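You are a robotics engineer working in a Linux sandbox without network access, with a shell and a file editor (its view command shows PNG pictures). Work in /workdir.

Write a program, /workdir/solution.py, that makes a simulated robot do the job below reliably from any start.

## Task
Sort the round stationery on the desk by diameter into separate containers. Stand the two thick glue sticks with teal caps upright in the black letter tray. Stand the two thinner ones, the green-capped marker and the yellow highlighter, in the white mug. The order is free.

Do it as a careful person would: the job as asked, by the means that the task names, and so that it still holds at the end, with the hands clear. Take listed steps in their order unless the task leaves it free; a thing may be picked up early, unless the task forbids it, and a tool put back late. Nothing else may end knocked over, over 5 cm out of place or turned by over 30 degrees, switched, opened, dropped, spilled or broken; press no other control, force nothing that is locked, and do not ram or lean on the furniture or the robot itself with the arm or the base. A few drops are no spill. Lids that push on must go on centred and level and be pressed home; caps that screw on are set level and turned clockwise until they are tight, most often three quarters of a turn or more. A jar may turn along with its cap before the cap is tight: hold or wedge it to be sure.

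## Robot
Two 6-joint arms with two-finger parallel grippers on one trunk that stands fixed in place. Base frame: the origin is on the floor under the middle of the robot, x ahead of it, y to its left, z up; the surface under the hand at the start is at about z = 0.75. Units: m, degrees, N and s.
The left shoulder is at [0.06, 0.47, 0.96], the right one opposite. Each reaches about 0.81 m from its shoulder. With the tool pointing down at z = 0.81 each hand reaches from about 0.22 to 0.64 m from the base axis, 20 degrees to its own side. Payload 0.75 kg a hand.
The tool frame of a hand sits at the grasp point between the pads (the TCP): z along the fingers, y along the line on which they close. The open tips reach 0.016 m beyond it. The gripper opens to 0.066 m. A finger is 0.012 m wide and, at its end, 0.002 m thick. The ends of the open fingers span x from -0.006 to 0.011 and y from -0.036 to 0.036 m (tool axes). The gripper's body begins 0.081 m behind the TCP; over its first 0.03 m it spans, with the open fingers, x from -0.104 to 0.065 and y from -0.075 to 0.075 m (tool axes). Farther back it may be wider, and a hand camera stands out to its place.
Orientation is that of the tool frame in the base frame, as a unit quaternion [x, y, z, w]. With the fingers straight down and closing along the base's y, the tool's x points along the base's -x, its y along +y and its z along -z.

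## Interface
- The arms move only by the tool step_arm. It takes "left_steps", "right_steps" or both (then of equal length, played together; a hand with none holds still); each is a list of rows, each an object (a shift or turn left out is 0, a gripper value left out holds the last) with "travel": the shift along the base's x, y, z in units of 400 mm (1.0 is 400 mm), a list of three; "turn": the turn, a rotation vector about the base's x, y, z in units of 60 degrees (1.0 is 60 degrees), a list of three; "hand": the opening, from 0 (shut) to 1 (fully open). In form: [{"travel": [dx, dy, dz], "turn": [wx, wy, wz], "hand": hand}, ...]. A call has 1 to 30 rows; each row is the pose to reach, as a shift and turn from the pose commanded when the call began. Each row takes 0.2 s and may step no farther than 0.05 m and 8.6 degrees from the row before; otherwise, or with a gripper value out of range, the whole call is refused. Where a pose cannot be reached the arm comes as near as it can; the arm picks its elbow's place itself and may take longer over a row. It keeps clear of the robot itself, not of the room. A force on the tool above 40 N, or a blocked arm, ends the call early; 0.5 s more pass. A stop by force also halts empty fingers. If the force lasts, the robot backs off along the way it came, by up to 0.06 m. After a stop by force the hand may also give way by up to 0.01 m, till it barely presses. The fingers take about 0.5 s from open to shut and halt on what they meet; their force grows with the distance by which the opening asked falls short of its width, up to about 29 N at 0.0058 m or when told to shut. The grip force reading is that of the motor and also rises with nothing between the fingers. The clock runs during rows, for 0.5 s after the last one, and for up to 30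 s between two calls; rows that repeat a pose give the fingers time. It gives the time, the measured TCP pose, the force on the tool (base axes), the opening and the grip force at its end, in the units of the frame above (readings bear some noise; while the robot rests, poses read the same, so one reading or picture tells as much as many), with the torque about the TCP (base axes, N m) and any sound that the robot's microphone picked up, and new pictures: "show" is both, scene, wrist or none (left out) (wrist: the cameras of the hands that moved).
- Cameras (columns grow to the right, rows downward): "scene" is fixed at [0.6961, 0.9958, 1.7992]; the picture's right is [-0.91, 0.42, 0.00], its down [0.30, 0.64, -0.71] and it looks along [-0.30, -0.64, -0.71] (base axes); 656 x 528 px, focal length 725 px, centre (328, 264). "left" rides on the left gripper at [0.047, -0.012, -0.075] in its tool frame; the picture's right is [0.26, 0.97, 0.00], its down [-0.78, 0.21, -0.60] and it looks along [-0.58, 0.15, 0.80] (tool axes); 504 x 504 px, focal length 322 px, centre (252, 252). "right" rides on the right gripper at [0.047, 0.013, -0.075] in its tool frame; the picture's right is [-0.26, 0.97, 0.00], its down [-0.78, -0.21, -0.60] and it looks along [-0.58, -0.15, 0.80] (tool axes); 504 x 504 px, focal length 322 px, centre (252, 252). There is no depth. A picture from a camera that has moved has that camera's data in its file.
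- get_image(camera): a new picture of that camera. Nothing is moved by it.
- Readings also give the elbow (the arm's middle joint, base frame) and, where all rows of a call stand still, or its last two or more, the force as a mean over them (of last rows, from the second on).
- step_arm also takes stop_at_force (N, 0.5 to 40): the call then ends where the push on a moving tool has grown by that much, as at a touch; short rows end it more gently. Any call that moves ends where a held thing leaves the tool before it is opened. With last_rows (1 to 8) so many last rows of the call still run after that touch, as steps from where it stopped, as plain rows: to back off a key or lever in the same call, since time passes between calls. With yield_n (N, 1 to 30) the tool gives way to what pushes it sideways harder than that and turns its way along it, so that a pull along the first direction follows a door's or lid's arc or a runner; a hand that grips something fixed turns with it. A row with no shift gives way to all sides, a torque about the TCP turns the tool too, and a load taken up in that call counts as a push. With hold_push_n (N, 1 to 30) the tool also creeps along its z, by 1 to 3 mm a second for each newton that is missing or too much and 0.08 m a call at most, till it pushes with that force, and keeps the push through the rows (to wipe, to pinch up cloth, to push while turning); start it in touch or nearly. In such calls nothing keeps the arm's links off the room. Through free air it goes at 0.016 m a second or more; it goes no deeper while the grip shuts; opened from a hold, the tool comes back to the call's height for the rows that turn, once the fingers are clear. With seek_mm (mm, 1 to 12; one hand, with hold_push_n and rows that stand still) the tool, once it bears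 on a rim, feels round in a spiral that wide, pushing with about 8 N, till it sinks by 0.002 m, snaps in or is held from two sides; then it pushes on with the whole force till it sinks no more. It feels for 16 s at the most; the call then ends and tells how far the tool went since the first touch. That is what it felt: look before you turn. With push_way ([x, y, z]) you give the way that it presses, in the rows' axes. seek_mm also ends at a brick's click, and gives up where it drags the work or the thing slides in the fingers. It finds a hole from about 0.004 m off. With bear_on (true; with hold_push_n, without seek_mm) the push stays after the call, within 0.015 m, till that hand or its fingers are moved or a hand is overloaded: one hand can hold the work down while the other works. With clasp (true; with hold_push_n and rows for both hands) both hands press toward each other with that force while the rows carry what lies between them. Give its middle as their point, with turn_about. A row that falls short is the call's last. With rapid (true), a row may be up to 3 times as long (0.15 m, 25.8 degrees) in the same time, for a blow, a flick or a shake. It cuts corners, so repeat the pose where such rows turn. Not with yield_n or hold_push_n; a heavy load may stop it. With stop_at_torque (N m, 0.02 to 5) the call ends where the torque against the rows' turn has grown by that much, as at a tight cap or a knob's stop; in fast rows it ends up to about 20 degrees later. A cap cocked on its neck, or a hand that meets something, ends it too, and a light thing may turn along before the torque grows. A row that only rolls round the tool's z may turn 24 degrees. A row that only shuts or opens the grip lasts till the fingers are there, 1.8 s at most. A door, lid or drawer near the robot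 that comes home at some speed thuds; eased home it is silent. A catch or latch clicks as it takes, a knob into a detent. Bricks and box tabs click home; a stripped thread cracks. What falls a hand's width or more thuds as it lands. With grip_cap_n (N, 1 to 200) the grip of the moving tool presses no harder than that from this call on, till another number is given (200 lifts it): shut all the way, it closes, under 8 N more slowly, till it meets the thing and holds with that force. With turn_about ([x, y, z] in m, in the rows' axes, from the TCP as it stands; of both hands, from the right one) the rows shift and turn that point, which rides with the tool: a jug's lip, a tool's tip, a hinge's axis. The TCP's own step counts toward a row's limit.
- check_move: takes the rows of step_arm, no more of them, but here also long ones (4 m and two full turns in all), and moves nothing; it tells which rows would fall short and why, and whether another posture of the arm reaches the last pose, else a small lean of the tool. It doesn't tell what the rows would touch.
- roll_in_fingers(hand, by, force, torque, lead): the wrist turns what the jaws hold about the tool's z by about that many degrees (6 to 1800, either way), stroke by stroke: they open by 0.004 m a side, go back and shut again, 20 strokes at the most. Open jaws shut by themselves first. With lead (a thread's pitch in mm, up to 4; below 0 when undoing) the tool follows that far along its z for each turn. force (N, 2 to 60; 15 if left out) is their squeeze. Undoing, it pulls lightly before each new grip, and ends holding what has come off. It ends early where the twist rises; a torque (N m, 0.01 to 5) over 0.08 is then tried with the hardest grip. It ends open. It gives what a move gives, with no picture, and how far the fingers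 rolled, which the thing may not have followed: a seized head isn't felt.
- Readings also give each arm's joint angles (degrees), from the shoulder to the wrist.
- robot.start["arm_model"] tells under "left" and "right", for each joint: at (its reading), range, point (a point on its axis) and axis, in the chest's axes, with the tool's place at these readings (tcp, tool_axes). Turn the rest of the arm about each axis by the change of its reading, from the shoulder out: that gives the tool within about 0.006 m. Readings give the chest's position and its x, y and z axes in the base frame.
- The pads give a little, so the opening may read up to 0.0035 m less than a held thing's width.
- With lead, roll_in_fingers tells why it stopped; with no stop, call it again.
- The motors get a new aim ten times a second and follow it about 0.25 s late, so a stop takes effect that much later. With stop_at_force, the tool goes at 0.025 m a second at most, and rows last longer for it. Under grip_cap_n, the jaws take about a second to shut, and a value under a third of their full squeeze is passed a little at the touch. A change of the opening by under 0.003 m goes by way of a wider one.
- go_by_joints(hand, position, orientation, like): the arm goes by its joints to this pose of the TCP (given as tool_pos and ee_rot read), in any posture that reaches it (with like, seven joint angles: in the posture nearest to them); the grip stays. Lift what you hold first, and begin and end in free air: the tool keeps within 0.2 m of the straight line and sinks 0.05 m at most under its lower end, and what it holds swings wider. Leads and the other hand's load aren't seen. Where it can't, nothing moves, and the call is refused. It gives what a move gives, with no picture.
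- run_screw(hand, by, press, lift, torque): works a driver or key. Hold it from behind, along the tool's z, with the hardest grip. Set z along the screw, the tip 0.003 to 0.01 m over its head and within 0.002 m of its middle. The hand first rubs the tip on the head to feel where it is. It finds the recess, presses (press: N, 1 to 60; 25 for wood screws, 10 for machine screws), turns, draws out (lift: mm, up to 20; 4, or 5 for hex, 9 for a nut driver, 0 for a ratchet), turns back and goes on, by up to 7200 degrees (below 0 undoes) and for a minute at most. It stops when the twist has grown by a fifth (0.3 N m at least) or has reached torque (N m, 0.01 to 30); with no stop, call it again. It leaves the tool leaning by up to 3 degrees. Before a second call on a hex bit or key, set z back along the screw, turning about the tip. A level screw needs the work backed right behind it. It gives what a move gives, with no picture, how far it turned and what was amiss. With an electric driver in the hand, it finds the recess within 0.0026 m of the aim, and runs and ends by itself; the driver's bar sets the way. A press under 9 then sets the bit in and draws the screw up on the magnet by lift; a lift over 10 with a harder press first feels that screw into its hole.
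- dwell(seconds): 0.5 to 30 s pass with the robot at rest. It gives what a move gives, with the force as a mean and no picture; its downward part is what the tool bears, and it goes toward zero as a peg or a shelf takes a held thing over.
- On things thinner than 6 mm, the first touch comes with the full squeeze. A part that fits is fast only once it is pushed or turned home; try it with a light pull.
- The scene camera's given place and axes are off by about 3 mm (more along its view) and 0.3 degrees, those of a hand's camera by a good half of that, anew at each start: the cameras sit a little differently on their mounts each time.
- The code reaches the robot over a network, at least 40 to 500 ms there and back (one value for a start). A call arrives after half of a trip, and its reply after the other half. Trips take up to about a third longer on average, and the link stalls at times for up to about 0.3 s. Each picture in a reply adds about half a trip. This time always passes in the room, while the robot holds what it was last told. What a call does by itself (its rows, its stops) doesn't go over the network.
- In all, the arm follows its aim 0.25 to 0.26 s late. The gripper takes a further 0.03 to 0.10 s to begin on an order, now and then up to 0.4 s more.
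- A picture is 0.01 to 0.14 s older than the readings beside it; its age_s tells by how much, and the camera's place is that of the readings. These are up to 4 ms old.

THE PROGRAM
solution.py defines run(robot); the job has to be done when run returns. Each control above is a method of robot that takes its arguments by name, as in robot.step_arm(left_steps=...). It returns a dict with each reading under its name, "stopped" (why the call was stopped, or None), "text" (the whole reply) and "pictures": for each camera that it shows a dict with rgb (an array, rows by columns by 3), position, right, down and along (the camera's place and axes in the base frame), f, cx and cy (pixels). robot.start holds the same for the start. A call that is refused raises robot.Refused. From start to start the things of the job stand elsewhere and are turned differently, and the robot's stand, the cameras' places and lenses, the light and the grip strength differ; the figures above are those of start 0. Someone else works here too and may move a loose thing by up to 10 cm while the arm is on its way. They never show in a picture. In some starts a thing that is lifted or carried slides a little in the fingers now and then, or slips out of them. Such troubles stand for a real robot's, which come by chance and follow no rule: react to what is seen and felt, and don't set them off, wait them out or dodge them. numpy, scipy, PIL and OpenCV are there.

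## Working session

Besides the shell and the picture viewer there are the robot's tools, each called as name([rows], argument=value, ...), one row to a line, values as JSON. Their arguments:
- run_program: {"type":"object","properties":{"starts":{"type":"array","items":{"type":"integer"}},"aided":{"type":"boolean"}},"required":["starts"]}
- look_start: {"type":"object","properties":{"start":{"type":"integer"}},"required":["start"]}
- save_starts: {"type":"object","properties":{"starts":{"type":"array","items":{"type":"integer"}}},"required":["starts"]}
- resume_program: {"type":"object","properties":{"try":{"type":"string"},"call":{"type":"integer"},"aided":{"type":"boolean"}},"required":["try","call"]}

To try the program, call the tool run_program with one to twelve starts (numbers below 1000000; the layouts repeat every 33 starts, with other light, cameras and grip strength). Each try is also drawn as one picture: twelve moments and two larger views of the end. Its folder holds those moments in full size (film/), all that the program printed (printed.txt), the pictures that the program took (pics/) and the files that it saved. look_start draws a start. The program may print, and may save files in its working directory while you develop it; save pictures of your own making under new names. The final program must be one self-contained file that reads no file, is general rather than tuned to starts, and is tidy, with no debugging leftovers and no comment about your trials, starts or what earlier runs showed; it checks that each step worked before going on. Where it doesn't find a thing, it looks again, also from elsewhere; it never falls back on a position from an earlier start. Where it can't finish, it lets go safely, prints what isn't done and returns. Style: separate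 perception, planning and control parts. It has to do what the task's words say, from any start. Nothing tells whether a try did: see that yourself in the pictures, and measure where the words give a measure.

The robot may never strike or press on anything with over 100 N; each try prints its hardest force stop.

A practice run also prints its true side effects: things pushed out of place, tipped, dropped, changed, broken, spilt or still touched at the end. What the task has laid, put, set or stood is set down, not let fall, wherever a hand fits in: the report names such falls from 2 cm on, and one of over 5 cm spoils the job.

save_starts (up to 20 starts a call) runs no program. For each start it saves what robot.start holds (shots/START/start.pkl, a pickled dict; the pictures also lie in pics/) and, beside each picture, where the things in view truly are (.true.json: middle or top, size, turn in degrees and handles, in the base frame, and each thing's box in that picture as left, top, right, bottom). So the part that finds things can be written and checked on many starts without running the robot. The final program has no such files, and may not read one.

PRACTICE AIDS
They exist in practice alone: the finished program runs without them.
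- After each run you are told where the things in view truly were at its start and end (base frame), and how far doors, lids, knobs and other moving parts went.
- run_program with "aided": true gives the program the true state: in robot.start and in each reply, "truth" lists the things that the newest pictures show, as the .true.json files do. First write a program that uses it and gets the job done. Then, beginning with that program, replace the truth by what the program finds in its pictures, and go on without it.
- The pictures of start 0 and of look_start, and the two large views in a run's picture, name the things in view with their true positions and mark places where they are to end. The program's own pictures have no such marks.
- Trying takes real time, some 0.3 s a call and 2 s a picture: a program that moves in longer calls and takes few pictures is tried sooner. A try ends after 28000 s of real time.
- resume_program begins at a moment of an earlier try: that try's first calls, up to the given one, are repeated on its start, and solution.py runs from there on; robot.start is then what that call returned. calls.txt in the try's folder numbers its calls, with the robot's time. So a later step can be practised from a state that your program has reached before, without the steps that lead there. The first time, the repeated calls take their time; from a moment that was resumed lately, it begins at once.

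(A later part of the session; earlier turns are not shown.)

```bash
cd /workdir; cat src/0_head.py src/1_geometry.py src/2_shapes.py
```

```text
"""Sorts round stationery: the glue sticks into the letter tray, the two pens into the mug."""

from dataclasses import dataclass

import cv2
import numpy as np
from numpy.linalg import inv, norm
from scipy.sparse.csgraph import dijkstra
from scipy.spatial.transform import Rotation

DESK = 0.75
UP = np.array([0.0, 0.0, 1.0])
DEG = np.pi / 180
MM = 0.001
FULL_OPENING = 0.066
SIDES = "left", "right"


# ---------------------------------------------------------------- geometry

def turn(axis, angle):
    """Rotation matrices about the x (0), y (1) or z (2) axis."""
    angle = np.asarray(angle, float)
    i, j = ((1, 2), (2, 0), (0, 1))[axis]
    R = np.zeros(angle.shape + (3, 3))
    R[..., axis, axis] = 1
    R[..., i, i] = R[..., j, j] = np.cos(angle)
    R[..., j, i] = np.sin(angle)
    R[..., i, j] = -np.sin(angle)
    return R


def pose(R=np.eye(3), p=(0, 0, 0)):
    R, p = np.asarray(R, float), np.asarray(p, float)
    T = np.zeros(np.broadcast_shapes(R.shape[:-2], p.shape[:-1]) + (4, 4))
    T[..., :3, :3], T[..., :3, 3], T[..., 3, 3] = R, p, 1
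    return T


def shifted(T, by):
    return pose(T[..., :3, :3], T[..., :3, 3] + by)


def twisted(T, twist):
    """T turned about its own origin by twist[:3] and shifted by twist[3:]."""
    return pose(Rotation.from_rotvec(twist[:3]).as_matrix() @ T[:3, :3], T[:3, 3] + twist[3:])


def twist_between(A, B):
    return np.r_[Rotation.from_matrix(B[:3, :3] @ A[:3, :3].T).as_rotvec(), B[:3, 3] - A[:3, 3]]


def carry(T, points):
    return points @ np.swapaxes(T[..., :3, :3], -1, -2) + T[..., None, :3, 3]


def unit(v):
    return v / np.maximum(norm(v, axis=-1, keepdims=True), 1e-12)


def heading(angle):
    angle = np.asarray(angle, float)
    return np.stack([np.cos(angle), np.sin(angle), np.zeros_like(angle)], -1)


def lying(yaw):
    """Orientation whose z axis is level and points along yaw."""
    return turn(2, yaw) @ turn(1, np.pi / 2)


def box_distance(points, low, high):
    out = np.maximum(np.asarray(low) - points, points - np.asarray(high))
    return norm(np.maximum(out, 0), axis=-1) + np.minimum(out.max(-1), 0)


def tube_distance(points, inner, outer, low, high):
    radial = np.hypot(points[..., 0], points[..., 1])
    return box_distance(np.stack([radial, points[..., 2]], -1), (inner, low), (outer, high))


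class Chain:
    """Kinematics of one arm, and its outline as a set of balls."""

    LIMITS = np.radians([[-175, 175], [-104, 70], [2, 178], [-175, 175], [-105, 126], [-175, 175]])
    UPPER_ARM = np.array([0.05955, 0, 0.3])
    FOREARM, HAND = 0.3, 0.2
    # In mm, tool axes: a finger's (x values, y beyond the pad, z, radius), the body's (x, y, z, radius).
    FINGER = [((0, 5), 1.5, 13.5, 2.5), ((-4, 6), 5, 0, 5.5), ((-9, 8), 9, -15, 8),
              ((-13, 10), 13, -32, 11), ((-19, 0, 19), 15, -52, 12), ((-9, 9), 15, -68, 13)]
    BODY = [(k * (18 - abs(y) / 7), y, -90, 16) for y in (-61, -42, -22, 22, 42, 61) for k in (1, -1)] + [
        (-5, 0, -118, 38), (-80, 11, -112, 28), (-80, -11, -112, 28), (-52, 0, -122, 18),
        (53, 13, -81, 16), (32, 10, -86, 12), (0, 0, -160, 36), (0, 0, -200, 40)]

    def __init__(self, side, model, chest):
        self.side = side
        self.sign = 1 if side == "right" else -1
        self.shoulder = np.add(chest, model["point"][1])

    def frames(self, q):
        """Poses of the six joints' frames, and of the tool."""
        q = np.asarray(q, float)
        R, p, out = np.eye(3), self.shoulder, []
        reach = {1: self.UPPER_ARM, 2: (0, 0, self.FOREARM), 5: (0, 0, self.HAND)}
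        for j, axis in enumerate((2, 1, 1, 2, 1, 2)):
            R = R @ turn(axis, q[..., j] * (self.sign if axis == 2 else 1))
            out.append(pose(R, p))
            p = p + R @ reach.get(j, (0, 0, 0))
        return out + [pose(R, p)]

    def tool(self, q):
        return self.frames(q)[-1]

    def jacobian(self, q):
        """The tool's twist for a unit turn of each joint (6 x 6)."""
        *joints, tool = self.frames(q)
        axes = [F[:3, k] * (self.sign if k == 2 else 1) for F, k in zip(joints, (2, 1, 1, 2, 1, 2))]
        return np.array([np.r_[a, np.cross(a, tool[:3, 3] - F[:3, 3])] for a, F in zip(axes, joints)]).T

    def gravity(self, q):
        """Torque (N m) that each joint needs to bear the arm's weight."""
        frames = self.frames(q)
        masses = [(1, 0.79, self.UPPER_ARM / 2), (2, 0.73, (0, 0, 0.21)), (5, 0.72, (-0.012, 0, 0.1))]
        torque = np.zeros(6)
        for link, mass, middle in masses:
            at = carry(frames[link], np.array([middle], float))[0]
            for j, k in enumerate((2, 1, 1, 2, 1, 2)[:link + 1]):
                axis = frames[j][:3, k] * (self.sign if k == 2 else 1)
                torque[j] += 9.81 * mass * np.cross(axis, at - frames[j][:3, 3])[2]
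        return torque

    def postures(self, T, margin=0.08):
        """Both wrist solutions for the tool poses T, and which of them the arm can take."""
        R = T[..., :3, :3]
        wrist = T[..., :3, 3] - self.HAND * R[..., 2] - self.shoulder
        waist = np.arctan2(wrist[..., 1], wrist[..., 0])
        out, upper = np.hypot(wrist[..., 0], wrist[..., 1]), norm(self.UPPER_ARM)
        offset = np.arctan2(self.UPPER_ARM[0], self.UPPER_ARM[2])
        cosine = (out ** 2 + wrist[..., 2] ** 2 - upper ** 2 - self.FOREARM ** 2) / (2 * upper * self.FOREARM)
        bend = np.arccos(np.clip(cosine, -1, 1))
        lean = np.arctan2(out, wrist[..., 2]) - np.arctan2(
            self.FOREARM * np.sin(bend), upper + self.FOREARM * np.cos(bend))
        M = np.swapaxes(turn(2, waist) @ turn(1, lean + bend), -1, -2) @ R
        q = np.stack([np.stack([
            self.sign * waist, lean - offset, bend + offset,
            self.sign * np.arctan2(f * M[..., 1, 2], f * M[..., 0, 2]),
            f * np.arccos(np.clip(M[..., 2, 2], -1, 1)),
            self.sign * np.arctan2(f * M[..., 2, 1], -f * M[..., 2, 0])], -1) for f in (1, -1)], -2)
        inside = (q > self.LIMITS[:, 0] + margin) & (q < self.LIMITS[:, 1] - margin)
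        return q, inside.all(-1) & (abs(cosine) < 1 - margin)[..., None]

    def hand_balls(self, opening):
        """Middles (tool frame) and radii of the balls that cover the hand; the fingers come first."""
        fingers = [(x, k * (opening * 500 + y), z, r) for xs, y, z, r in self.FINGER for x in xs for k in (1, -1)]
        body = [(x, y * self.sign, z, r) for x, y, z, r in self.BODY]
        balls = np.array(fingers + body) / 1000
        return balls[:, :3], balls[:, 3]

    def link_balls(self, q):
        """Middles and radii of the balls that cover the forearm and the upper arm."""
        frames = self.frames(q)
        elbow, wrist = frames[2][..., None, :3, 3], frames[4][..., None, :3, 3]
        part = np.linspace(0, 1, 7)[1:, None]
        middles = np.concatenate([wrist + part * (elbow - wrist), elbow + part[:4] * (self.shoulder - elbow)], -2)
        return middles, np.full(10, 0.038)

    def balls(self, q, opening):
        (hand, hand_radii), (links, link_radii) = self.hand_balls(opening), self.link_balls(q)
        return np.concatenate([carry(self.tool(q), hand), links], -2), np.r_[hand_radii, link_radii]


# ---------------------------------------------------------------- perception: the things' shapes
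#
# Each shape gives its distance field (for occlusion and for planning) and its outline as seen from an eye.
# An outline is one row per mark: place (3), tangent (3), outward direction (3), bulge, ridge width.
# A mark of width 0 is a step down in the shape's colour channel, one of width EITHER a step up or down,
# any other is a ridge of that width.

EITHER = -1.0


def marks(place, tangent, outward, bulge=0.0, width=0.0):
    rows = np.zeros((len(place), 11))
    rows[:, :3], rows[:, 3:6], rows[:, 6:9], rows[:, 9], rows[:, 10] = place, tangent, outward, bulge, width
    return rows


def line_marks(a, b, outward, spacing, width=0.0):
    a, b = np.asarray(a, float), np.asarray(b, float)
    count = max(int(norm(b - a) / spacing), 2)
    return marks(a + ((np.arange(count) + 0.5) / count)[:, None] * (b - a), unit(b - a), outward, 0, width)


def ring_marks(radius, z, angles, outward=None, bulge=0.0, width=0.0):
    radial = heading(angles)
    return marks(radius * radial + z * UP, np.cross(UP, radial), radial if outward is None else outward, bulge, width)


def box_outline(low, high, eye, spacing, inset=0.0):
    """The edges of a box that part a face turned toward the eye from one turned away."""
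    corners, rows = np.array([low, high], float), []
    for k in range(3):
        i, j = (k + 1) % 3, (k + 2) % 3
        for a, b in ((0, 0), (0, 1), (1, 0), (1, 1)):
            if ((eye[i] > corners[a, i]) == bool(a)) != ((eye[j] > corners[b, j]) == bool(b)):
                ends, outward = corners.copy(), np.zeros(3)
                ends[:, i], ends[:, j] = corners[a, i], corners[b, j]
                ends[:, k] += inset, -inset
                outward[[i, j]] = 2 * a - 1, 2 * b - 1
                if ends[1, k] > ends[0, k]:
                    rows.append(line_marks(ends[0], ends[1], outward, spacing))
    return np.vstack(rows) if rows else np.zeros((0, 11))


@dataclass
class Rod:
    """A pen or glue stick: origin in its middle, z toward its cap."""
    length: float
    radius: float
    channel: str
    contrast: float
    bands: tuple            # coloured stretches from the foot: (from, to, radius)
    rounding: float         # of the cap's edge
    stripes: tuple = ()     # thin coloured rings that show only from near by: (at, width)
    slack, clean, is_round = 0.4 * MM, 0.86, True

    def distance(self, points):
        return tube_distance(points, -1, self.radius, -self.length / 2, self.length / 2)

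    def outline(self, eye):
        facing, off_axis, rows = np.arctan2(eye[1], eye[0]), np.hypot(eye[0], eye[1]), []
        spread = np.arccos(min(self.radius / max(off_axis, 1e-9), 1))
        near = facing + np.linspace(-0.7, 0.7, 7) * spread
        far = facing + np.pi + np.linspace(-0.7, 0.7, 7) * (np.pi - spread)
        for start, end, radius in self.bands:
            low, high = start - self.length / 2, end - self.length / 2
            top = end >= self.length
            for side in heading([facing - spread, facing + spread]):
                rows.append(line_marks(radius * side + (low + MM) * UP,
                                       radius * side + (high - MM - top * self.rounding) * UP, side, 4 * MM))
            for z, way, is_end, bulge in ((low, -1, start <= 0, 0), (high, 1, top, top * self.rounding)):
                face_seen = is_end and (eye[2] - z) * way > 0
                rows.append(ring_marks(radius - bulge, z - bulge, far if face_seen else near,
                                       None if face_seen else way * UP, bulge))
        if off_axis > 4.5 * (eye @ eye):
            rows += [ring_marks(self.radius, at - self.length / 2, near, UP, 0, width) for at, width in self.stripes]
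        return np.vstack(rows)

    def rests(self):
        """The ways it can rest on a level surface."""
        standing = [pose(p=self.length / 2 * UP)] if self.stripes else []
        return standing + [pose(lying(yaw), self.radius * UP) for yaw in np.arange(0, 360, 10) * DEG]

    def balls(self):
        """Middles and radii of balls that fill it from end to end."""
        z = np.linspace(-1, 1, 12) * (self.length / 2 - self.radius)
        return z[:, None] * UP, np.full(12, self.radius)


class Mug:
    """Origin in the middle of its foot. The handle may be at any of the yaws that pictures have not ruled out."""
    channel, contrast, slack, clean, is_round = "light", 0.06, 0.4 * MM, 0.75, True
    radius, inner, height, floor = 0.0395, 0.035, 0.0955, 0.010
    YAWS = np.arange(0, 360, 5) * DEG
    HANDLE = np.array([(47, 81), (52, 82), (57, 81), (61, 79), (65, 76), (68, 71), (71, 65), (72, 58), (72, 52),
                       (71, 46), (69, 40), (66, 35), (62, 30), (58, 25), (54, 22), (50, 19), (46, 17)]) * MM

    def __init__(self):
        self.weigh_handle(np.zeros(len(self.YAWS)))

    def weigh_handle(self, evidence):
        self.evidence = evidence
        possible = self.YAWS[evidence > evidence.max() - 8]
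        self.to_handle = np.arccos(np.cos(self.YAWS[:, None] - possible).max(1))

    def distance(self, points):
        radial, yaw = np.hypot(points[..., 0], points[..., 1]), np.arctan2(points[..., 1], points[..., 0])
        aside = np.interp(yaw, self.YAWS, self.to_handle, period=2 * np.pi)
        beside = np.stack([radial * np.cos(aside), radial * np.sin(aside), points[..., 2]], -1)
        return np.min([tube_distance(points, self.inner, self.radius, 0, self.height),
                       tube_distance(points, -1, self.radius, 0, self.floor),
                       box_distance(beside, (0.05, 0, 0.025), (0.068, 0, 0.077)) - 0.010], 0)

    def outline(self, eye):
        return ring_marks(0.038, 0.0952, np.arange(0, 360, 7.5) * DEG, width=0.0035)

    def rests(self):
        return [pose()]

    def leans(self, rod):
        """Poses of a rod that stands in the mug and leans on its rim."""
        poses = []
        for yaw in np.arange(0, 360, 15) * DEG:
            for foot in np.array([-1, -0.3, 0.4]) * (self.inner - rod.radius):
                lean = np.arctan2(self.inner - rod.radius - foot, self.height - self.floor)
                R = turn(2, yaw) @ turn(1, lean)
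                middle = foot * heading(yaw) + (self.floor + rod.radius * np.sin(lean)) * UP + R[:, 2] * rod.length / 2
                poses += [pose(R, middle), pose(R @ turn(1, np.pi), middle)]
        return poses


class Tray:
    """Origin under the middle of its floor; the long sides run along y, and the front at -y is open."""
    channel, contrast, slack, clean, is_round = "dark", 0.4, 4 * MM, 0.75, False
    half, height, floor, gap = np.array([0.1245, 0.1695]), 0.065, 0.004, 0.095

    def distance(self, points):
        rim = box_distance(points[..., :2], -self.half, self.half)
        return box_distance(np.stack([rim, points[..., 2]], -1), (-0.004, 0), (0.003, self.height))

    def outline(self, eye):
        rows = []
        for outward in heading(np.array([0, 90, 180, 270]) * DEG):
            along, top = np.cross(UP, outward), (self.height - MM) * UP
            out, aside = abs(outward[:2]) @ self.half, (abs(along[:2]) @ self.half - 0.01) * along
            rim, foot, is_near = (out + 0.0015) * outward, (out - 0.002) * outward, eye @ outward > out
            if outward[1] > -0.5:
                edges = [(rim + top - aside, rim + top + aside, is_near)]
            else:
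                edges = [(foot + k * self.gap * along + 0.012 * UP, rim + k * self.gap * along + top, True) for k in (1, -1)]
                edges += [(rim + k * self.gap * along + top, rim + k * aside + top, True) for k in (1, -1)]
                edges += [] if is_near else [(foot - self.gap * along + 0.005 * UP, foot + self.gap * along + 0.005 * UP, True)]
            edges += [(foot - aside, foot + aside, False)] if is_near else []
            rows += [line_marks(a, b, outward + UP * (not is_near), 0.01, EITHER * either) for a, b, either in edges]
        return np.vstack(rows)

    def rests(self):
        return [pose(turn(2, yaw)) for yaw in np.arange(0, 360, 6) * DEG]


class Monitor:
    """Origin on the desk under the screen's near edge; x runs along the screen, y is the way it faces."""
    channel, contrast, slack, clean, is_round = "dark", 0.4, 4 * MM, 0.6, False
    panel = (0.003, -0.015, 0.109), (0.53, -0.002, 0.403)
    behind = [((0.10, -0.10, 0), (0.42, 0, 0.40)), ((0.13, -0.15, 0), (0.42, 0.11, 0.04)),
              ((0.13, -0.42, 0), (0.75, -0.10, 0.55))]

    def distance(self, points):
        return np.min([box_distance(points, *box) for box in [self.panel] + self.behind], 0)

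    def outline(self, eye):
        rows = box_outline(*self.panel, eye, 0.01, 0.004)
        return rows[rows[:, 0] < 0.2]

    def rests(self):
        return [pose(turn(2, yaw)) for yaw in np.arange(-12, 13, 4) * DEG]


GLUE_STICK = Rod(0.097, 0.012, "teal", 0.15, ((0.0598, 0.097, 0.0117),), 0.0022, ((0.018, 0.003),))
MARKER = Rod(0.135, 0.009, "green", 0.12, ((0.0, 0.0071, 0.0079), (0.0885, 0.135, 0.0083)), 0.0033)
HIGHLIGHTER = Rod(0.122, 0.0083, "yellow", 0.25, ((0.0086, 0.0769, 0.0076), (0.0804, 0.122, 0.0081)), 0.003)
```

```bash
cd /workdir; cat src/3_pictures.py
```

```text
# ---------------------------------------------------------------- perception: pictures

def told_pose(data):
    axes = np.array([data["right"], data["down"], data["along"]]).T
    return pose(Rotation.from_matrix(axes).as_matrix(), data["position"])


class Picture:
    """One picture, split into the colour channels in which the things stand out."""

    FINGER = np.array([(x, y, z) for xs, ys, z in [((-4, 9), (-2, 4), 18), ((-26, 24), (1, 25), -32),
                                                   ((-33, 34), (1, 28), -50), ((-25, 25), (1, 28), -70)]
                       for x in xs for y in ys]) * MM

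    def __init__(self, camera, data):
        self.camera = camera
        self.T = self.told = told_pose(data)
        self.f, self.centre = data["f"], np.array([data["cx"], data["cy"]]) - 0.5
        rgb = cv2.GaussianBlur(np.asarray(data["rgb"], np.float32), (0, 0), 0.7)
        self.size = np.array(rgb.shape[1::-1])
        r, g, b = np.moveaxis(rgb / self.white(rgb), -1, 0)
        light = (r + g + b) / 3
        self.channels = {
            "light": np.minimum(np.minimum(r, g), b),
            "dark": -np.log(light + 0.2),
            "teal": np.maximum(np.minimum(g, b) - r - 0.6 * abs(g - b), 0),
            "green": np.maximum(g - np.maximum(r, b) - 0.6 * abs(r - b), 0),
            "yellow": np.maximum(np.minimum(r, g) - b - abs(r - 1.1 * g), 0)}
        self.black = np.maximum(np.maximum(r, g), b) < 0.33
        self.usable = np.ones(light.shape, np.float32)
        self.blurred = {}

    @staticmethod
    def white(rgb):
        """The desk's colour: the median of the bright pixels that have little colour."""
        pixels = rgb[::4, ::4].reshape(-1, 3)
        plain = pixels[pixels.min(1) >= 0.6 * pixels.max(1)]
        level = plain.sum(1)
        return np.maximum(np.median(plain[level >= 0.65 * np.percentile(level, 97)], 0), 1).astype(np.float32)

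    def project(self, points):
        """Pixels and depths of points in the base frame."""
        local = (points - self.T[:3, 3]) @ self.T[:3, :3]
        return self.f * local[..., :2] / np.maximum(local[..., 2:], 5 * MM) + self.centre, local[..., 2]

    def rays(self, pixels):
        flat = (np.asarray(pixels, float) - self.centre) / self.f
        return np.concatenate([flat, np.ones_like(flat[..., :1])], -1) @ self.T[:3, :3].T

    def blank_robot(self, balls, fingers=None):
        """Marks as unusable the black pixels where the arms (balls) or this hand's fingers (tool, opening) are."""
        mask = np.zeros(self.usable.shape, np.uint8)
        for middles, radii in balls:
            pixels, depths = self.project(middles)
            for pixel, depth, radius in zip(pixels, depths, radii):
                if depth > 0.06:
                    cv2.circle(mask, tuple(int(v) for v in pixel), int(self.f * (radius + 0.02) / depth), 1, -1)
        if fingers is not None:
            tool, opening = fingers
            for way in (1, -1):
                corners = (self.FINGER + (0, opening / 2, 0)) * (1, way, 1)
                local = carry(inv(self.told) @ tool, corners)
                pixels = self.f * local[:, :2] / np.maximum(local[:, 2:], 3 * MM) + self.centre
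                cv2.fillConvexPoly(mask, cv2.convexHull(pixels.astype(np.int32)), 1)
            mask = cv2.dilate(mask, np.ones((9, 9), np.uint8))
        self.usable = 1 - cv2.dilate(mask & self.black, np.ones((5, 5), np.uint8)).astype(np.float32)

    @staticmethod
    def read(image, pixels, outside=None):
        flat = pixels.reshape(-1, pixels.shape[-2], 2).astype(np.float32)
        border = cv2.BORDER_REPLICATE if outside is None else cv2.BORDER_CONSTANT
        parts = [cv2.remap(image, flat[k:k + 30000], None, cv2.INTER_LINEAR, borderMode=border, borderValue=outside or 0)
                 for k in range(0, len(flat), 30000)]
        return np.concatenate(parts).reshape(pixels.shape[:-1])

    def response(self, shape, pixels, normals, widths, blur=0):
        """How strongly marks show at these pixels (1 is a clear mark), and whether they are in view."""
        if (shape.channel, blur) not in self.blurred:
            plain = self.channels[shape.channel]
            self.blurred[shape.channel, blur] = cv2.GaussianBlur(plain, (0, 0), blur) if blur else plain
        image = self.blurred[shape.channel, blur]
        step = normals * np.hypot(np.maximum(widths, 1.5), 1.5 * blur)[..., None]
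        inner, outer = self.read(image, pixels - step), self.read(image, pixels + step)
        strength = np.where(widths < 0, abs(inner - outer), inner - outer)
        if np.any(widths > 0):
            strength = np.where(widths > 0, self.read(image, pixels) - (inner + outer) / 2, strength)
        return strength / shape.contrast, self.read(self.usable, pixels, outside=0) > 0.99


class Outline:
    """A shape's marks at one pose, as they fall into one picture."""

    def __init__(self, picture, shape, T, hidden=None):
        self.picture, self.shape = picture, shape
        eye = picture.T[:3, 3]
        rows = shape.outline((eye - T[:3, 3]) @ T[:3, :3])
        places = carry(T, rows[:, :3])
        pixels, depths = picture.project(places)
        tangents, outwards = (picture.project(places + 1e-4 * rows[:, k:k + 3] @ T[:3, :3].T)[0] - pixels for k in (3, 6))
        normals = unit(tangents[:, ::-1] * (1, -1))
        normals *= np.where(np.sum(normals * outwards, 1, keepdims=True) < 0, -1, 1)
        self.count = len(rows)
        keep = (depths > 0.03) & np.all(abs(pixels - picture.centre) < 0.5 * picture.size + 80, 1)
        if hidden is not None and keep.any():
            keep[keep] = ~hidden(places[keep], eye)
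        self.places, self.normals, self.depths = places[keep], normals[keep], depths[keep]
        self.scale = picture.f / self.depths
        self.bulge = self.normals * (rows[keep, 9] * self.scale)[:, None]
        self.pixels, self.widths = pixels[keep] + self.bulge, rows[keep, 10] * self.scale

    def motion(self, pivot):
        """The marks' pixel shift for a unit twist of the shape about pivot (marks x 2 x 6)."""
        R, flat = self.picture.T[:3, :3], (self.pixels - self.picture.centre) / self.picture.f
        slope = (R.T[:2] - flat[:, :, None] * R[:, 2]) * self.scale[:, None, None]
        return np.concatenate([np.cross((self.places - pivot)[:, None], slope), slope], -1)

    def score(self, pixels, blur):
        """Summed evidence for each set of mark positions; a mark in view that does not show counts against it."""
        strength, seen = self.picture.response(self.shape, pixels, self.normals, self.widths, blur)
        return np.sum(seen * (np.tanh(strength * (1 + 0.3 * blur)) - 0.15), -1)

    def measure(self, reach):
        """For each mark: the offset along its normal at which it shows best, whether it shows, whether it is in view."""
        if not len(self.pixels):
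            return np.zeros(0), np.zeros(0, bool), np.zeros(0, bool)
        offsets = np.arange(-reach - 0.5, reach + 0.75, 0.5)
        strength, seen = self.picture.response(
            self.shape, self.pixels + offsets[:, None, None] * self.normals, self.normals, self.widths)
        before, at, after = strength[:-2], strength[1:-1], strength[2:]
        peaks = np.where((at >= before) & (at > after) & seen[1:-1], at, 0)
        best = np.argmax(np.minimum(peaks, 2) * (1 - 0.5 * (offsets[1:-1, None] / reach) ** 2), 0), np.arange(len(self.pixels))
        curve = np.minimum(before[best] - 2 * at[best] + after[best], -1e-9)
        fine = np.clip(0.5 * (before[best] - after[best]) / curve, -0.5, 0.5)
        return offsets[1:-1][best[0]] + 0.5 * fine, peaks[best] > 0.35, seen[len(offsets) // 2]


def pixel_spread(motion, covariance):
    return np.sqrt(np.mean(np.einsum("nij,jk,nik->n", motion, covariance, motion)))


def best_twist(outlines, pivot, covariance, rng):
    """The common twist about pivot, drawn from covariance, at which the outlines show best."""
    motions = [outline.motion(pivot) for outline in outlines]
    spread = pixel_spread(np.concatenate(motions), covariance)
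    root = np.linalg.cholesky(covariance + 1e-12 * np.eye(6))
    draws, width = np.zeros((1, 6)), 1.2
    while width * spread > 1.0:
        blur = int(np.clip(width * spread / 5, 0, 6))
        count = 1500 if len(draws) == 1 and spread > 8 else 400
        draws = np.vstack([draws, draws[np.arange(count) % len(draws)] + width * rng.normal(size=(count, 6))])
        scores = -0.25 * np.sum(draws ** 2, 1)
        for outline, motion in zip(outlines, motions):
            shifts = (draws @ root.T @ motion.reshape(-1, 6).T).reshape(len(draws), -1, 2)
            scores += outline.score(outline.pixels + shifts, blur)
        draws, width = draws[np.argsort(-scores)[:16]], 0.45 * width
    return root @ draws[0]


class Match:
    """A shape fitted to a picture, starting from the pose T whose uncertainty is covariance."""

    def __init__(self, picture, shape, T, covariance, hidden, rng):
        self.picture, self.T = picture, T
        self.shown = self.missed = self.share = 0
        outline = Outline(picture, shape, T, hidden)
        if len(outline.pixels) < 8:
            return
        twist = best_twist([outline], T[:3, 3], covariance, rng)
        stiffness = inv(covariance + 1e-12 * np.eye(6))
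        for reach in (5, 3, 2):
            self.T = twisted(T, twist)
            outline = Outline(picture, shape, self.T, hidden)
            offsets, found, seen = outline.measure(reach)
            if found.sum() < 6:
                self.missed = int(seen.sum())
                return
            slopes = np.einsum("ni,nij->nj", outline.normals, outline.motion(self.T[:3, 3]))
            noise, step = np.hypot(0.6, shape.slack * outline.scale), np.zeros(6)
            for limit in (3 * reach, 2 * reach, 4):
                weights = found * np.clip(1 - ((offsets - slopes @ step) / (limit * noise)) ** 2, 0, 1) ** 2 / noise ** 2
                weights *= min(1, 15 / found.sum())
                step = np.linalg.solve(stiffness + slopes.T * weights @ slopes,
                                       slopes.T @ (weights * offsets) - stiffness @ twist)
            twist = twist + step
        good = found & (abs(offsets - slopes @ step) < 2 * noise)
        self.local = carry(inv(self.T), outline.places[good])
        self.normals, self.weights = outline.normals[good], weights[good]
        self.pixels = (outline.pixels - outline.bulge + offsets[:, None] * outline.normals)[good]
        self.T = twisted(T, twist)
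        self.shown, self.missed = int(good.sum()), int((seen & ~good).sum())
        self.share = self.shown / outline.count

    @property
    def quality(self):
        return self.shown / max(self.shown + self.missed, 1)

    def equations(self, T, pivot):
        """Weighted slopes (for a twist about pivot) and misses of the marks, were the shape at T."""
        places, picture = carry(T, self.local), self.picture
        pixels, depths = picture.project(places)
        R, flat = picture.T[:3, :3], (pixels - picture.centre) / picture.f
        slope = (self.normals @ R.T[:2] - np.sum(self.normals * flat, 1)[:, None] * R[:, 2]) * (picture.f / depths)[:, None]
        root = np.sqrt(self.weights)
        return (np.hstack([np.cross(places - pivot, slope), slope]) * root[:, None],
                np.sum(self.normals * (self.pixels - pixels), 1) * root)


def occlusion(distance):
    """Turns a distance field into a test of which points it hides from an eye."""
    def hidden(points, eye):
        ways, lengths = unit(eye - points), norm(eye - points, axis=1)
        gone, hit = np.full(len(points), 2 * MM), np.zeros(len(points), bool)
        active = np.arange(len(points))
        for _ in range(30):
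            gap = distance(points[active] + gone[active, None] * ways[active])
            hit[active] = gap < 0.7 * MM
            gone[active] += np.maximum(gap, 2 * MM)
            active = active[~hit[active] & (gone[active] < lengths[active])]
            if not len(active):
                break
        return hit
    return hidden


def handle_evidence(picture, mug, T, hidden):
    """For each yaw: how well a handle there fits the picture. Smooth pixels speak against it."""
    eye, radial = picture.T[:3, 3], heading(mug.YAWS)[:, None]
    places = T[:3, 3] + radial * mug.HANDLE[:, :1] + UP * mug.HANDLE[:, 1:]
    tangents = unit(np.gradient(places, axis=1))
    across, sideways = unit(np.cross(tangents, places - eye)), np.cross(UP, radial)
    half = np.hypot(0.0065 * np.sum(across * sideways, -1), 0.0043 * np.sum(across * np.cross(tangents, sideways), -1))
    pixels, depths = picture.project(places)
    seen = (depths > 0.05) & (picture.read(picture.usable, pixels, outside=0) > 0.99)
    seen[seen] = ~hidden(places[seen], eye)
    edges = []
    for way in (1, -1):
        side = picture.project(places + way * half[..., None] * across)[0]
        normals = unit(side - pixels)
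        levels = picture.read(picture.channels["light"], side + np.arange(-2, 3)[:, None, None, None] * normals)
        edges.append(abs(levels[2:] - levels[:-2]).max(0))
    return np.sum(seen * (np.tanh(np.sqrt(edges[0] * edges[1]) / 0.04) - 0.5), 1)


def colour_spots(picture, shape):
    """The middles (pixels) of the patches that have this rod's colour."""
    mask = (picture.channels[shape.channel] > 0.55 * shape.contrast).astype(np.uint8)
    _, _, stats, middles = cv2.connectedComponentsWithStats(mask)
    return middles[1:][stats[1:, cv2.CC_STAT_AREA] >= 15], stats[1:, cv2.CC_STAT_AREA][stats[1:, cv2.CC_STAT_AREA] >= 15]


def sweep(picture, shape, anchors, half, step, count):
    """The few poses that show best when each anchor pose is shifted over a level grid."""
    steps = np.arange(-half, half + step / 2, step)
    shifts = np.stack(np.meshgrid(steps, steps, [0.0]), -1).reshape(-1, 3)
    found = []
    for T in anchors:
        outline = Outline(picture, shape, T)
        if len(outline.pixels) >= 8:
            pixels = picture.project(outline.places + shifts[:, None])[0] + outline.bulge
            scores = outline.score(pixels, int(np.clip(0.35 * step * np.median(outline.scale), 0, 6)))
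            found.append((scores.max() / outline.count, shifted(T, shifts[scores.argmax()])))
    best = []
    for score, T in sorted(found, key=lambda entry: -entry[0]):
        if score > 0.05 and len(best) < count and all(
                norm(T[:3, 3] - B[:3, 3]) > 0.01 + 4 * step or np.sum(T[:3, :3] * B[:3, :3]) < 2.8 for B in best):
            best.append(T)
    return best
```

```bash
cd /workdir; cat src/4_world.py
```

```text
# ---------------------------------------------------------------- perception: where everything is

def about(origin, pivot):
    """Matrix that restates a twist about origin as one about pivot."""
    A = np.eye(6)
    A[3:, :3] = np.cross(np.eye(3), pivot - origin).T
    return A


class Frame:
    """A pose to be estimated: in the base frame, or in the tool frame of the hand that carries it."""

    def __init__(self, slot, T=None, hand=None):
        self.slot, self.T, self.hand = slice(slot, slot + 6), T, hand


class Thing(Frame):
    def __init__(self, slot, name, shape):
        super().__init__(slot)
        self.name, self.shape = name, shape
        self.finding = 0        # counts how often it has been found anew
        self.witnesses = ()     # the cameras that confirmed it at the last look
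        self.eyes = {}          # for each camera: from where its picture was last used


class Belief:
    """Kalman filter over the arms' joint offsets, the cameras' mounts and the poses of the things."""

    ARM_ERROR = np.r_[np.array([1.0, 0.3, 0.3, 2.8, 2.0, 2.8]) * DEG, [3.5 * MM] * 3]
    ARM_DRIFT = np.r_[np.array([0.05, 0.05, 0.05, 0.15, 0.15, 0.15]) * DEG, [0.5 * MM] * 3]
    HAND_CAMERA, SCENE_CAMERA = np.repeat([0.2 * DEG, 1.5 * MM], 3), np.repeat([0.35 * DEG, 4 * MM], 3)

    def __init__(self, start, shapes):
        self.chains = {side: Chain(side, start["arm_model"][side], start["chest position"]) for side in SIDES}
        self.joints, self.told, self.openings = {}, {}, {}
        self.arm_slots = {"left": slice(0, 9), "right": slice(9, 18)}
        self.arm_errors = np.zeros(18)
        self.things = [Thing(36 + 6 * k, name, shape) for k, (name, shape) in enumerate(shapes)]
        self.P = np.diag(np.r_[self.ARM_ERROR, self.ARM_ERROR, self.HAND_CAMERA, self.HAND_CAMERA,
                               self.SCENE_CAMERA, np.zeros(6 * len(shapes))] ** 2)
        self.read(start)
        self.cameras = {side: Frame(18 + 6 * k, inv(self.told[side]) @ told_pose(start["pictures"][side]), side)
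                        for k, side in enumerate(SIDES)}
        self.cameras["scene"] = Frame(30, told_pose(start["pictures"]["scene"]))
        self.frames = list(self.cameras.values()) + self.things

    def read(self, reply):
        """Takes in the readings. An arm's errors drift a little as it moves."""
        for side, slot in self.arm_slots.items():
            joints = np.radians(np.delete(reply[side + "_joint angles"], 2))
            self.P[slot, slot] += np.diag(self.ARM_DRIFT ** 2) * abs(joints - self.joints.get(side, joints)).max()
            self.joints[side], self.openings[side] = joints, reply[side + "_width"]
            self.told[side] = pose(Rotation.from_quat(reply[side + "_ee_rot"]).as_matrix(), reply[side + "_tool_pos"])

    def offsets(self, side):
        return self.arm_errors[self.arm_slots[side]][:6]

    def shift(self, side):
        return self.arm_errors[self.arm_slots[side]][6:]

    def posture(self, side):
        return self.joints[side] + self.offsets(side)

    def tool(self, side):
        """The tool's true pose."""
        true, read = self.chains[side].tool([self.posture(side), self.joints[side]])
        return shifted(true, self.shift(side)) @ inv(read) @ self.told[side]

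    def where(self, frame):
        return self.tool(frame.hand) @ frame.T if frame.hand else frame.T

    def slopes(self, frame, pivot):
        """The frame's twist about pivot for a unit change of each state."""
        J, tool = np.zeros((6, len(self.P))), np.eye(4)
        if frame.hand:
            tool = self.tool(frame.hand)
            joints = self.chains[frame.hand].jacobian(self.posture(frame.hand))
            J[:, self.arm_slots[frame.hand]] = np.hstack([about(tool[:3, 3], pivot) @ joints, np.eye(6)[:, 3:]])
        J[:, frame.slot] = about((tool @ frame.T)[:3, 3], pivot) @ np.kron(np.eye(2), tool[:3, :3])
        return J

    def seen_by(self, camera, thing):
        """Slopes of the thing's pose, as that camera sees it."""
        pivot = self.where(thing)[:3, 3]
        return self.slopes(thing, pivot) - self.slopes(self.cameras[camera], pivot)

    def aim(self, picture):
        picture.T = self.where(self.cameras[picture.camera])

    def place(self, thing, T, spread, hand=None):
        """Starts a thing afresh at T, uncertain by spread (degrees about x, y and z, then mm along them)."""
        free = np.eye(6)
        free[:3, :3] -= thing.shape.is_round * np.outer(T[:3, 2], T[:3, 2])
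        self.P[thing.slot], self.P[:, thing.slot] = 0, 0
        self.P[thing.slot, thing.slot] = free @ np.diag(spread * np.repeat([DEG, MM], 3)) ** 2 @ free
        thing.T, thing.hand, thing.eyes = T, hand, {}

    def equations(self, picture, thing, match):
        """A match as six equations for the states: their slopes, their misses and the misses' inverse covariance."""
        T = self.where(thing)
        slopes, misses = match.equations(T, T[:3, 3])
        basis, slopes = np.linalg.qr(slopes)
        A = slopes @ self.seen_by(picture.camera, thing)
        return A, basis.T @ misses, inv(A @ self.P @ A.T + np.eye(len(A)))

    def surprise(self, picture, thing, match):
        _, misses, weights = self.equations(picture, thing, match)
        return misses @ weights @ misses

    def fuse(self, picture, thing, match):
        total = np.zeros(len(self.P))
        for _ in range(3):
            A, misses, weights = self.equations(picture, thing, match)
            gain = self.P @ A.T @ weights
            step = gain @ (misses + A @ total) - total
            total += step
            self.arm_errors = self.arm_errors + step[:18]
            for frame in self.frames:
                if frame.T is not None:
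                    frame.T = twisted(frame.T, step[frame.slot])
            self.aim(picture)
        self.P = self.P - gain @ A @ self.P
        self.P = (self.P + self.P.T) / 2

    def save(self):
        return self.P.copy(), self.arm_errors, [dict(vars(frame)) for frame in self.frames]

    def restore(self, saved):
        self.P, self.arm_errors = saved[0].copy(), saved[1]
        for frame, fields in zip(self.frames, saved[2]):
            vars(frame).update(fields)

    def distance(self, points, without=()):
        """Distance from points to the nearest known thing."""
        gaps = [thing.shape.distance(carry(inv(self.where(thing)), points))
                for thing in self.things if thing.T is not None and thing not in without]
        return np.min(gaps, 0) if gaps else np.ones(points.shape[:-1])

    def arm_balls(self, side):
        middles, radii = self.chains[side].balls(self.posture(side), self.openings[side])
        return middles + self.shift(side), radii


class World(Belief):
    """Keeps the belief in line with the pictures, and finds things anew that are not where they were."""

    AREA = np.array([[0.17, -0.62], [0.80, 0.68]])
    RESTING, LOOSE = (0.3, 0.3, 6, 8, 8, 0.4), (9, 9, 9, 7, 7, 6)
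    GRIPPED, SLID = (1, 2.5, 1, 2, 0.4, 2), (1.5, 10, 1.5, 10, 0.5, 10)

    def __init__(self, start):
        super().__init__(start, [("mug", Mug()), ("marker", MARKER), ("highlighter", HIGHLIGHTER),
                                 ("first glue stick", GLUE_STICK), ("second glue stick", GLUE_STICK),
                                 ("letter tray", Tray()), ("monitor", Monitor())])
        self.mug, self.marker, self.highlighter, *self.sticks, self.tray, self.monitor = self.things
        self.rng = np.random.default_rng(0)
        self.handle_finding = 0

    def held(self, side):
        return next((thing for thing in self.things if thing.hand == side), None)

    def grasp(self, rod, side):
        """Notes that the pads have closed on the rod, which centres it between them."""
        T = inv(self.tool(side)) @ rod.T
        self.place(rod, pose(turn(1, np.arctan2(T[0, 2], T[2, 2])), T[:3, 3] * (1, 0, 1)), self.GRIPPED, side)

    def release(self, rod):
        """Notes that the rod was let go: it comes to rest upright or flat, or else leans on something."""
        T = self.where(rod)
        rest = max(rod.shape.rests(), key=lambda rest: rest[:3, 2] @ T[:3, 2])
        rest = shifted(rest, (T[0, 3], T[1, 3], self.level(T[:3, 3])))
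        rests = rest[:3, 2] @ T[:3, 2] > 0.99 and abs(rest[2, 3] - T[2, 3]) < 0.006
        self.place(rod, *((rest, self.RESTING) if rests else (T, self.LOOSE)))
        rod.witnesses = ()

    def lose(self, thing):
        thing.T, thing.hand, thing.witnesses = None, None, ()

    def home(self, rod):
        return self.tray if rod in self.sticks else self.mug

    def is_home(self, rod):
        """Whether the rod stands in its container."""
        home = self.home(rod)
        if rod.T is None or home.T is None or rod.hand:
            return False
        T = inv(home.T) @ rod.T
        foot = T[:3, 3] - np.sign(T[2, 2]) * T[:3, 2] * rod.shape.length / 2
        if home is self.tray:
            return T[2, 2] > np.cos(8 * DEG) and foot[2] < 0.012 and np.all(abs(foot[:2]) < home.shape.half - 0.01)
        return abs(T[2, 2]) > np.cos(45 * DEG) and foot[2] < 0.04 and norm(foot[:2]) < home.shape.radius

    def observe(self, reply):
        self.read(reply)
        pictures = [Picture(camera, reply["pictures"][camera]) for camera in ("scene", *SIDES) if camera in reply["pictures"]]
        for picture in pictures:
            self.aim(picture)
            side = picture.camera
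            picture.blank_robot([self.arm_balls(other) for other in SIDES if other != side],
                                (self.told[side], self.openings[side]) if side in SIDES else None)
            if side in SIDES:
                self.align(picture)
        for thing in self.things:
            self.revise(thing, pictures)
        self.weigh_handle(pictures)

    def align(self, picture):
        """Corrects what is known of an arm by fitting all known things at once to its hand's picture.

        If they do not show where they should, it tries again as if nothing were known of that arm."""
        things = [thing for thing in self.things if thing.T is not None and thing.shape.is_round and not thing.hand]
        outlines = [Outline(picture, thing.shape, thing.T, self.hiding(thing)) for thing in things]
        in_view = [(thing, outline) for thing, outline in zip(things, outlines) if outline.measure(1)[2].sum() >= 20]
        slot, pivot = self.arm_slots[picture.camera], picture.T[:3, 3]
        J = self.slopes(self.cameras[picture.camera], pivot)
        for doubt in (0, 1) if len(in_view) > 1 else ():
            P = self.P.copy()
            P[slot, slot] += doubt * np.diag(self.ARM_ERROR ** 2)
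            twist = best_twist([outline for _, outline in in_view], pivot, 1.5 * J @ P @ J.T, self.rng)
            matches = [(thing, Match(picture, thing.shape, twisted(thing.T, about(pivot, thing.T[:3, 3]) @ twist),
                                     np.diag(np.repeat([DEG, 3 * MM], 3) ** 2), self.hiding(thing), self.rng))
                       for thing, _ in in_view]
            good = [(thing, match) for thing, match in matches if match.shown >= 18 and match.quality >= 0.8]
            if len(good) > 1:
                self.P = P
                for thing, match in good:
                    if self.surprise(picture, thing, match) < 40:
                        self.take_in(picture, thing, match)
                return

    def take_in(self, picture, thing, match):
        """Fuses a match, unless that camera has shown the thing from the same place before."""
        eye = inv(self.where(thing)) @ picture.T[:, 3]
        if norm(eye - thing.eyes.get(picture.camera, 0)) > 0.02:
            self.fuse(picture, thing, match)
            thing.eyes = {**thing.eyes, picture.camera: inv(self.where(thing)) @ picture.T[:, 3]}

    def hiding(self, thing):
        others = [(other.shape, inv(self.where(other))) for other in self.things if other is not thing and other.T is not None]
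        return occlusion(lambda points: np.min([np.ones(len(points))] + [s.distance(carry(T, points)) for s, T in others], 0))

    def follow(self, thing, pictures):
        """Fits the thing to each picture where it is believed to be, and takes in the good fits."""
        matches, hidden = [], self.hiding(thing)
        thing.witnesses = ()
        for picture in pictures:
            self.aim(picture)
            T, J = self.where(thing), self.seen_by(picture.camera, thing)
            floor = np.repeat([0.1 * DEG, 0.6 * thing.shape.slack + 0.3 * MM], 3)
            match = Match(picture, thing.shape, T, J @ self.P @ J.T + np.diag(floor ** 2), hidden, self.rng)
            matches.append(match)
            if match.shown >= 15 and match.quality >= 0.8 * thing.shape.clean:
                thing.witnesses += (picture.camera,)
                self.take_in(picture, thing, match)
        return matches

    def revise(self, thing, pictures):
        """Follows the thing; where the pictures are in doubt about it, weighs other places against this one."""
        def merit(matches):
            return sum(m.shown - thing.shape.clean * 2.5 * m.missed for m in matches)

        def is_clean(matches):
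            shown, missed = sum(m.shown for m in matches), sum(m.missed for m in matches)
            return thing.witnesses and shown >= thing.shape.clean * (shown + missed)

        if thing is self.monitor and len(thing.eyes) > 1:
            return
        if thing.hand:
            self.P[thing.slot, thing.slot] += np.diag([0, 0.5 * DEG, 0, 0.5 * MM, 0, 0.5 * MM]) ** 2
            thing.eyes = {}
        before, hand, to_beat = self.save(), thing.hand, 0
        best = before
        if thing.T is not None:
            matches = self.follow(thing, pictures)
            if is_clean(matches):
                return
            if merit(matches) < -10 and not thing.witnesses and not hand:
                self.lose(thing)
            best, to_beat = self.save(), max(merit(matches), 0) + 5
        for picture in pictures:
            self.restore(before)
            self.aim(picture)
            for T, spread, oddness in self.guesses(thing, picture):
                self.restore(before)
                self.place(thing, T, spread, hand)
                matches = self.follow(thing, [picture])
                if not thing.witnesses or matches[0].share < 0.3 or self.is_twin(thing, picture):
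                    continue
                matches += self.follow(thing, [other for other in pictures if other is not picture])
                thing.witnesses += (picture.camera,)
                if merit(matches) - oddness > to_beat:
                    thing.finding += 1
                    best, to_beat = self.save(), merit(matches) - oddness + 2
                    if is_clean(matches) and len(thing.witnesses) > 1 and not oddness:
                        return
        self.restore(best)

    def is_twin(self, thing, picture):
        """Whether the picture has the thing's cap where that of another of its kind is known to be."""
        def to_cap(one):
            return (self.where(one) @ (0, 0, 0.03, 1) - picture.T[:, 3])[:3]
        return any(norm(np.cross(to_cap(other), unit(to_cap(thing)))) < 0.018 for other in self.things
                   if other is not thing and other.shape is thing.shape and other.T is not None)

    def level(self, point):
        """Height of the surface under a point."""
        inside = self.tray.T is not None and np.all(abs(inv(self.tray.T) @ np.r_[point, 1])[:2] < self.tray.shape.half)
        return DESK + inside * self.tray.shape.floor

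    def guesses(self, thing, picture):
        """Poses, with their uncertainty, at which the picture may show the thing."""
        shape = thing.shape
        if thing.hand:
            pitches = np.array([0, 20, -20, 45, -45]) * DEG if picture.camera == thing.hand else []
            return [(pose(turn(1, pitch)) @ thing.T, self.SLID, 0) for pitch in pitches]
        if not isinstance(shape, Rod):
            tiles = np.mgrid[0.3:0.7:0.15, -0.45:0.65:0.15, DESK:1:1].reshape(3, -1).T
            anchors = [shifted(rest, tile) for tile in tiles for rest in shape.rests()]
            step = 0.005 if thing is self.mug else 0.0125
            return [(T, self.RESTING, 0) for T in sweep(picture, shape, anchors, 0.075, step, 5)]
        anchors, eye = [], picture.T[:3, 3]
        for pixel, area in zip(*colour_spots(picture, shape)):
            ray = picture.rays(pixel)
            depth = (DESK + 0.04 - eye[2]) / min(ray[2], -1e-6)
            spot = eye + depth * ray
            if np.all((spot[:2] > self.AREA[0]) & (spot[:2] < self.AREA[1])) and 1e-4 < area * (depth / picture.f) ** 2 < 0.01:
                for rest in shape.rests():
                    for start, end, _ in shape.bands[-2:] if shape is not MARKER else shape.bands[-1:]:
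                        band = rest[:3] @ (0, 0, (start + end - shape.length) / 2, 1) + self.level(spot) * UP
                        anchors.append(shifted(rest, eye + ray * (band[2] - eye[2]) / ray[2] - band + self.level(spot) * UP))
        standing = sweep(picture, shape, [T for T in anchors if T[2, 2] > 0.5], 0.018, 0.003, 3)
        flat = sweep(picture, shape, [T for T in anchors if T[2, 2] < 0.5], 0.018, 0.003, 4)
        leaning = [] if self.mug.T is None or not anchors else sweep(
            picture, shape, [self.mug.T @ T for T in self.mug.shape.leans(shape)], 0.003, 0.003, 3)
        return ([(T, self.RESTING, 0) for T in standing] + [(T, self.RESTING, 14 * bool(shape.stripes)) for T in flat]
                + [(T, self.LOOSE, 8) for T in leaning] + [(T, self.LOOSE, 28) for T in flat[:2]])

    def weigh_handle(self, pictures):
        mug = self.mug.shape
        evidence = mug.evidence * (self.handle_finding == self.mug.finding)
        self.handle_finding = self.mug.finding
        for picture in pictures:
            if picture.camera in self.mug.witnesses:
                self.aim(picture)
                wall = (self.mug.T, mug)
                evidence = evidence + handle_evidence(picture, mug, self.mug.T, occlusion(
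                    lambda points: np.minimum(self.distance(points, [self.mug]),
                                              tube_distance(points - self.mug.T[:3, 3], -1, mug.radius, 0, mug.height))))
        mug.weigh_handle(evidence)
```

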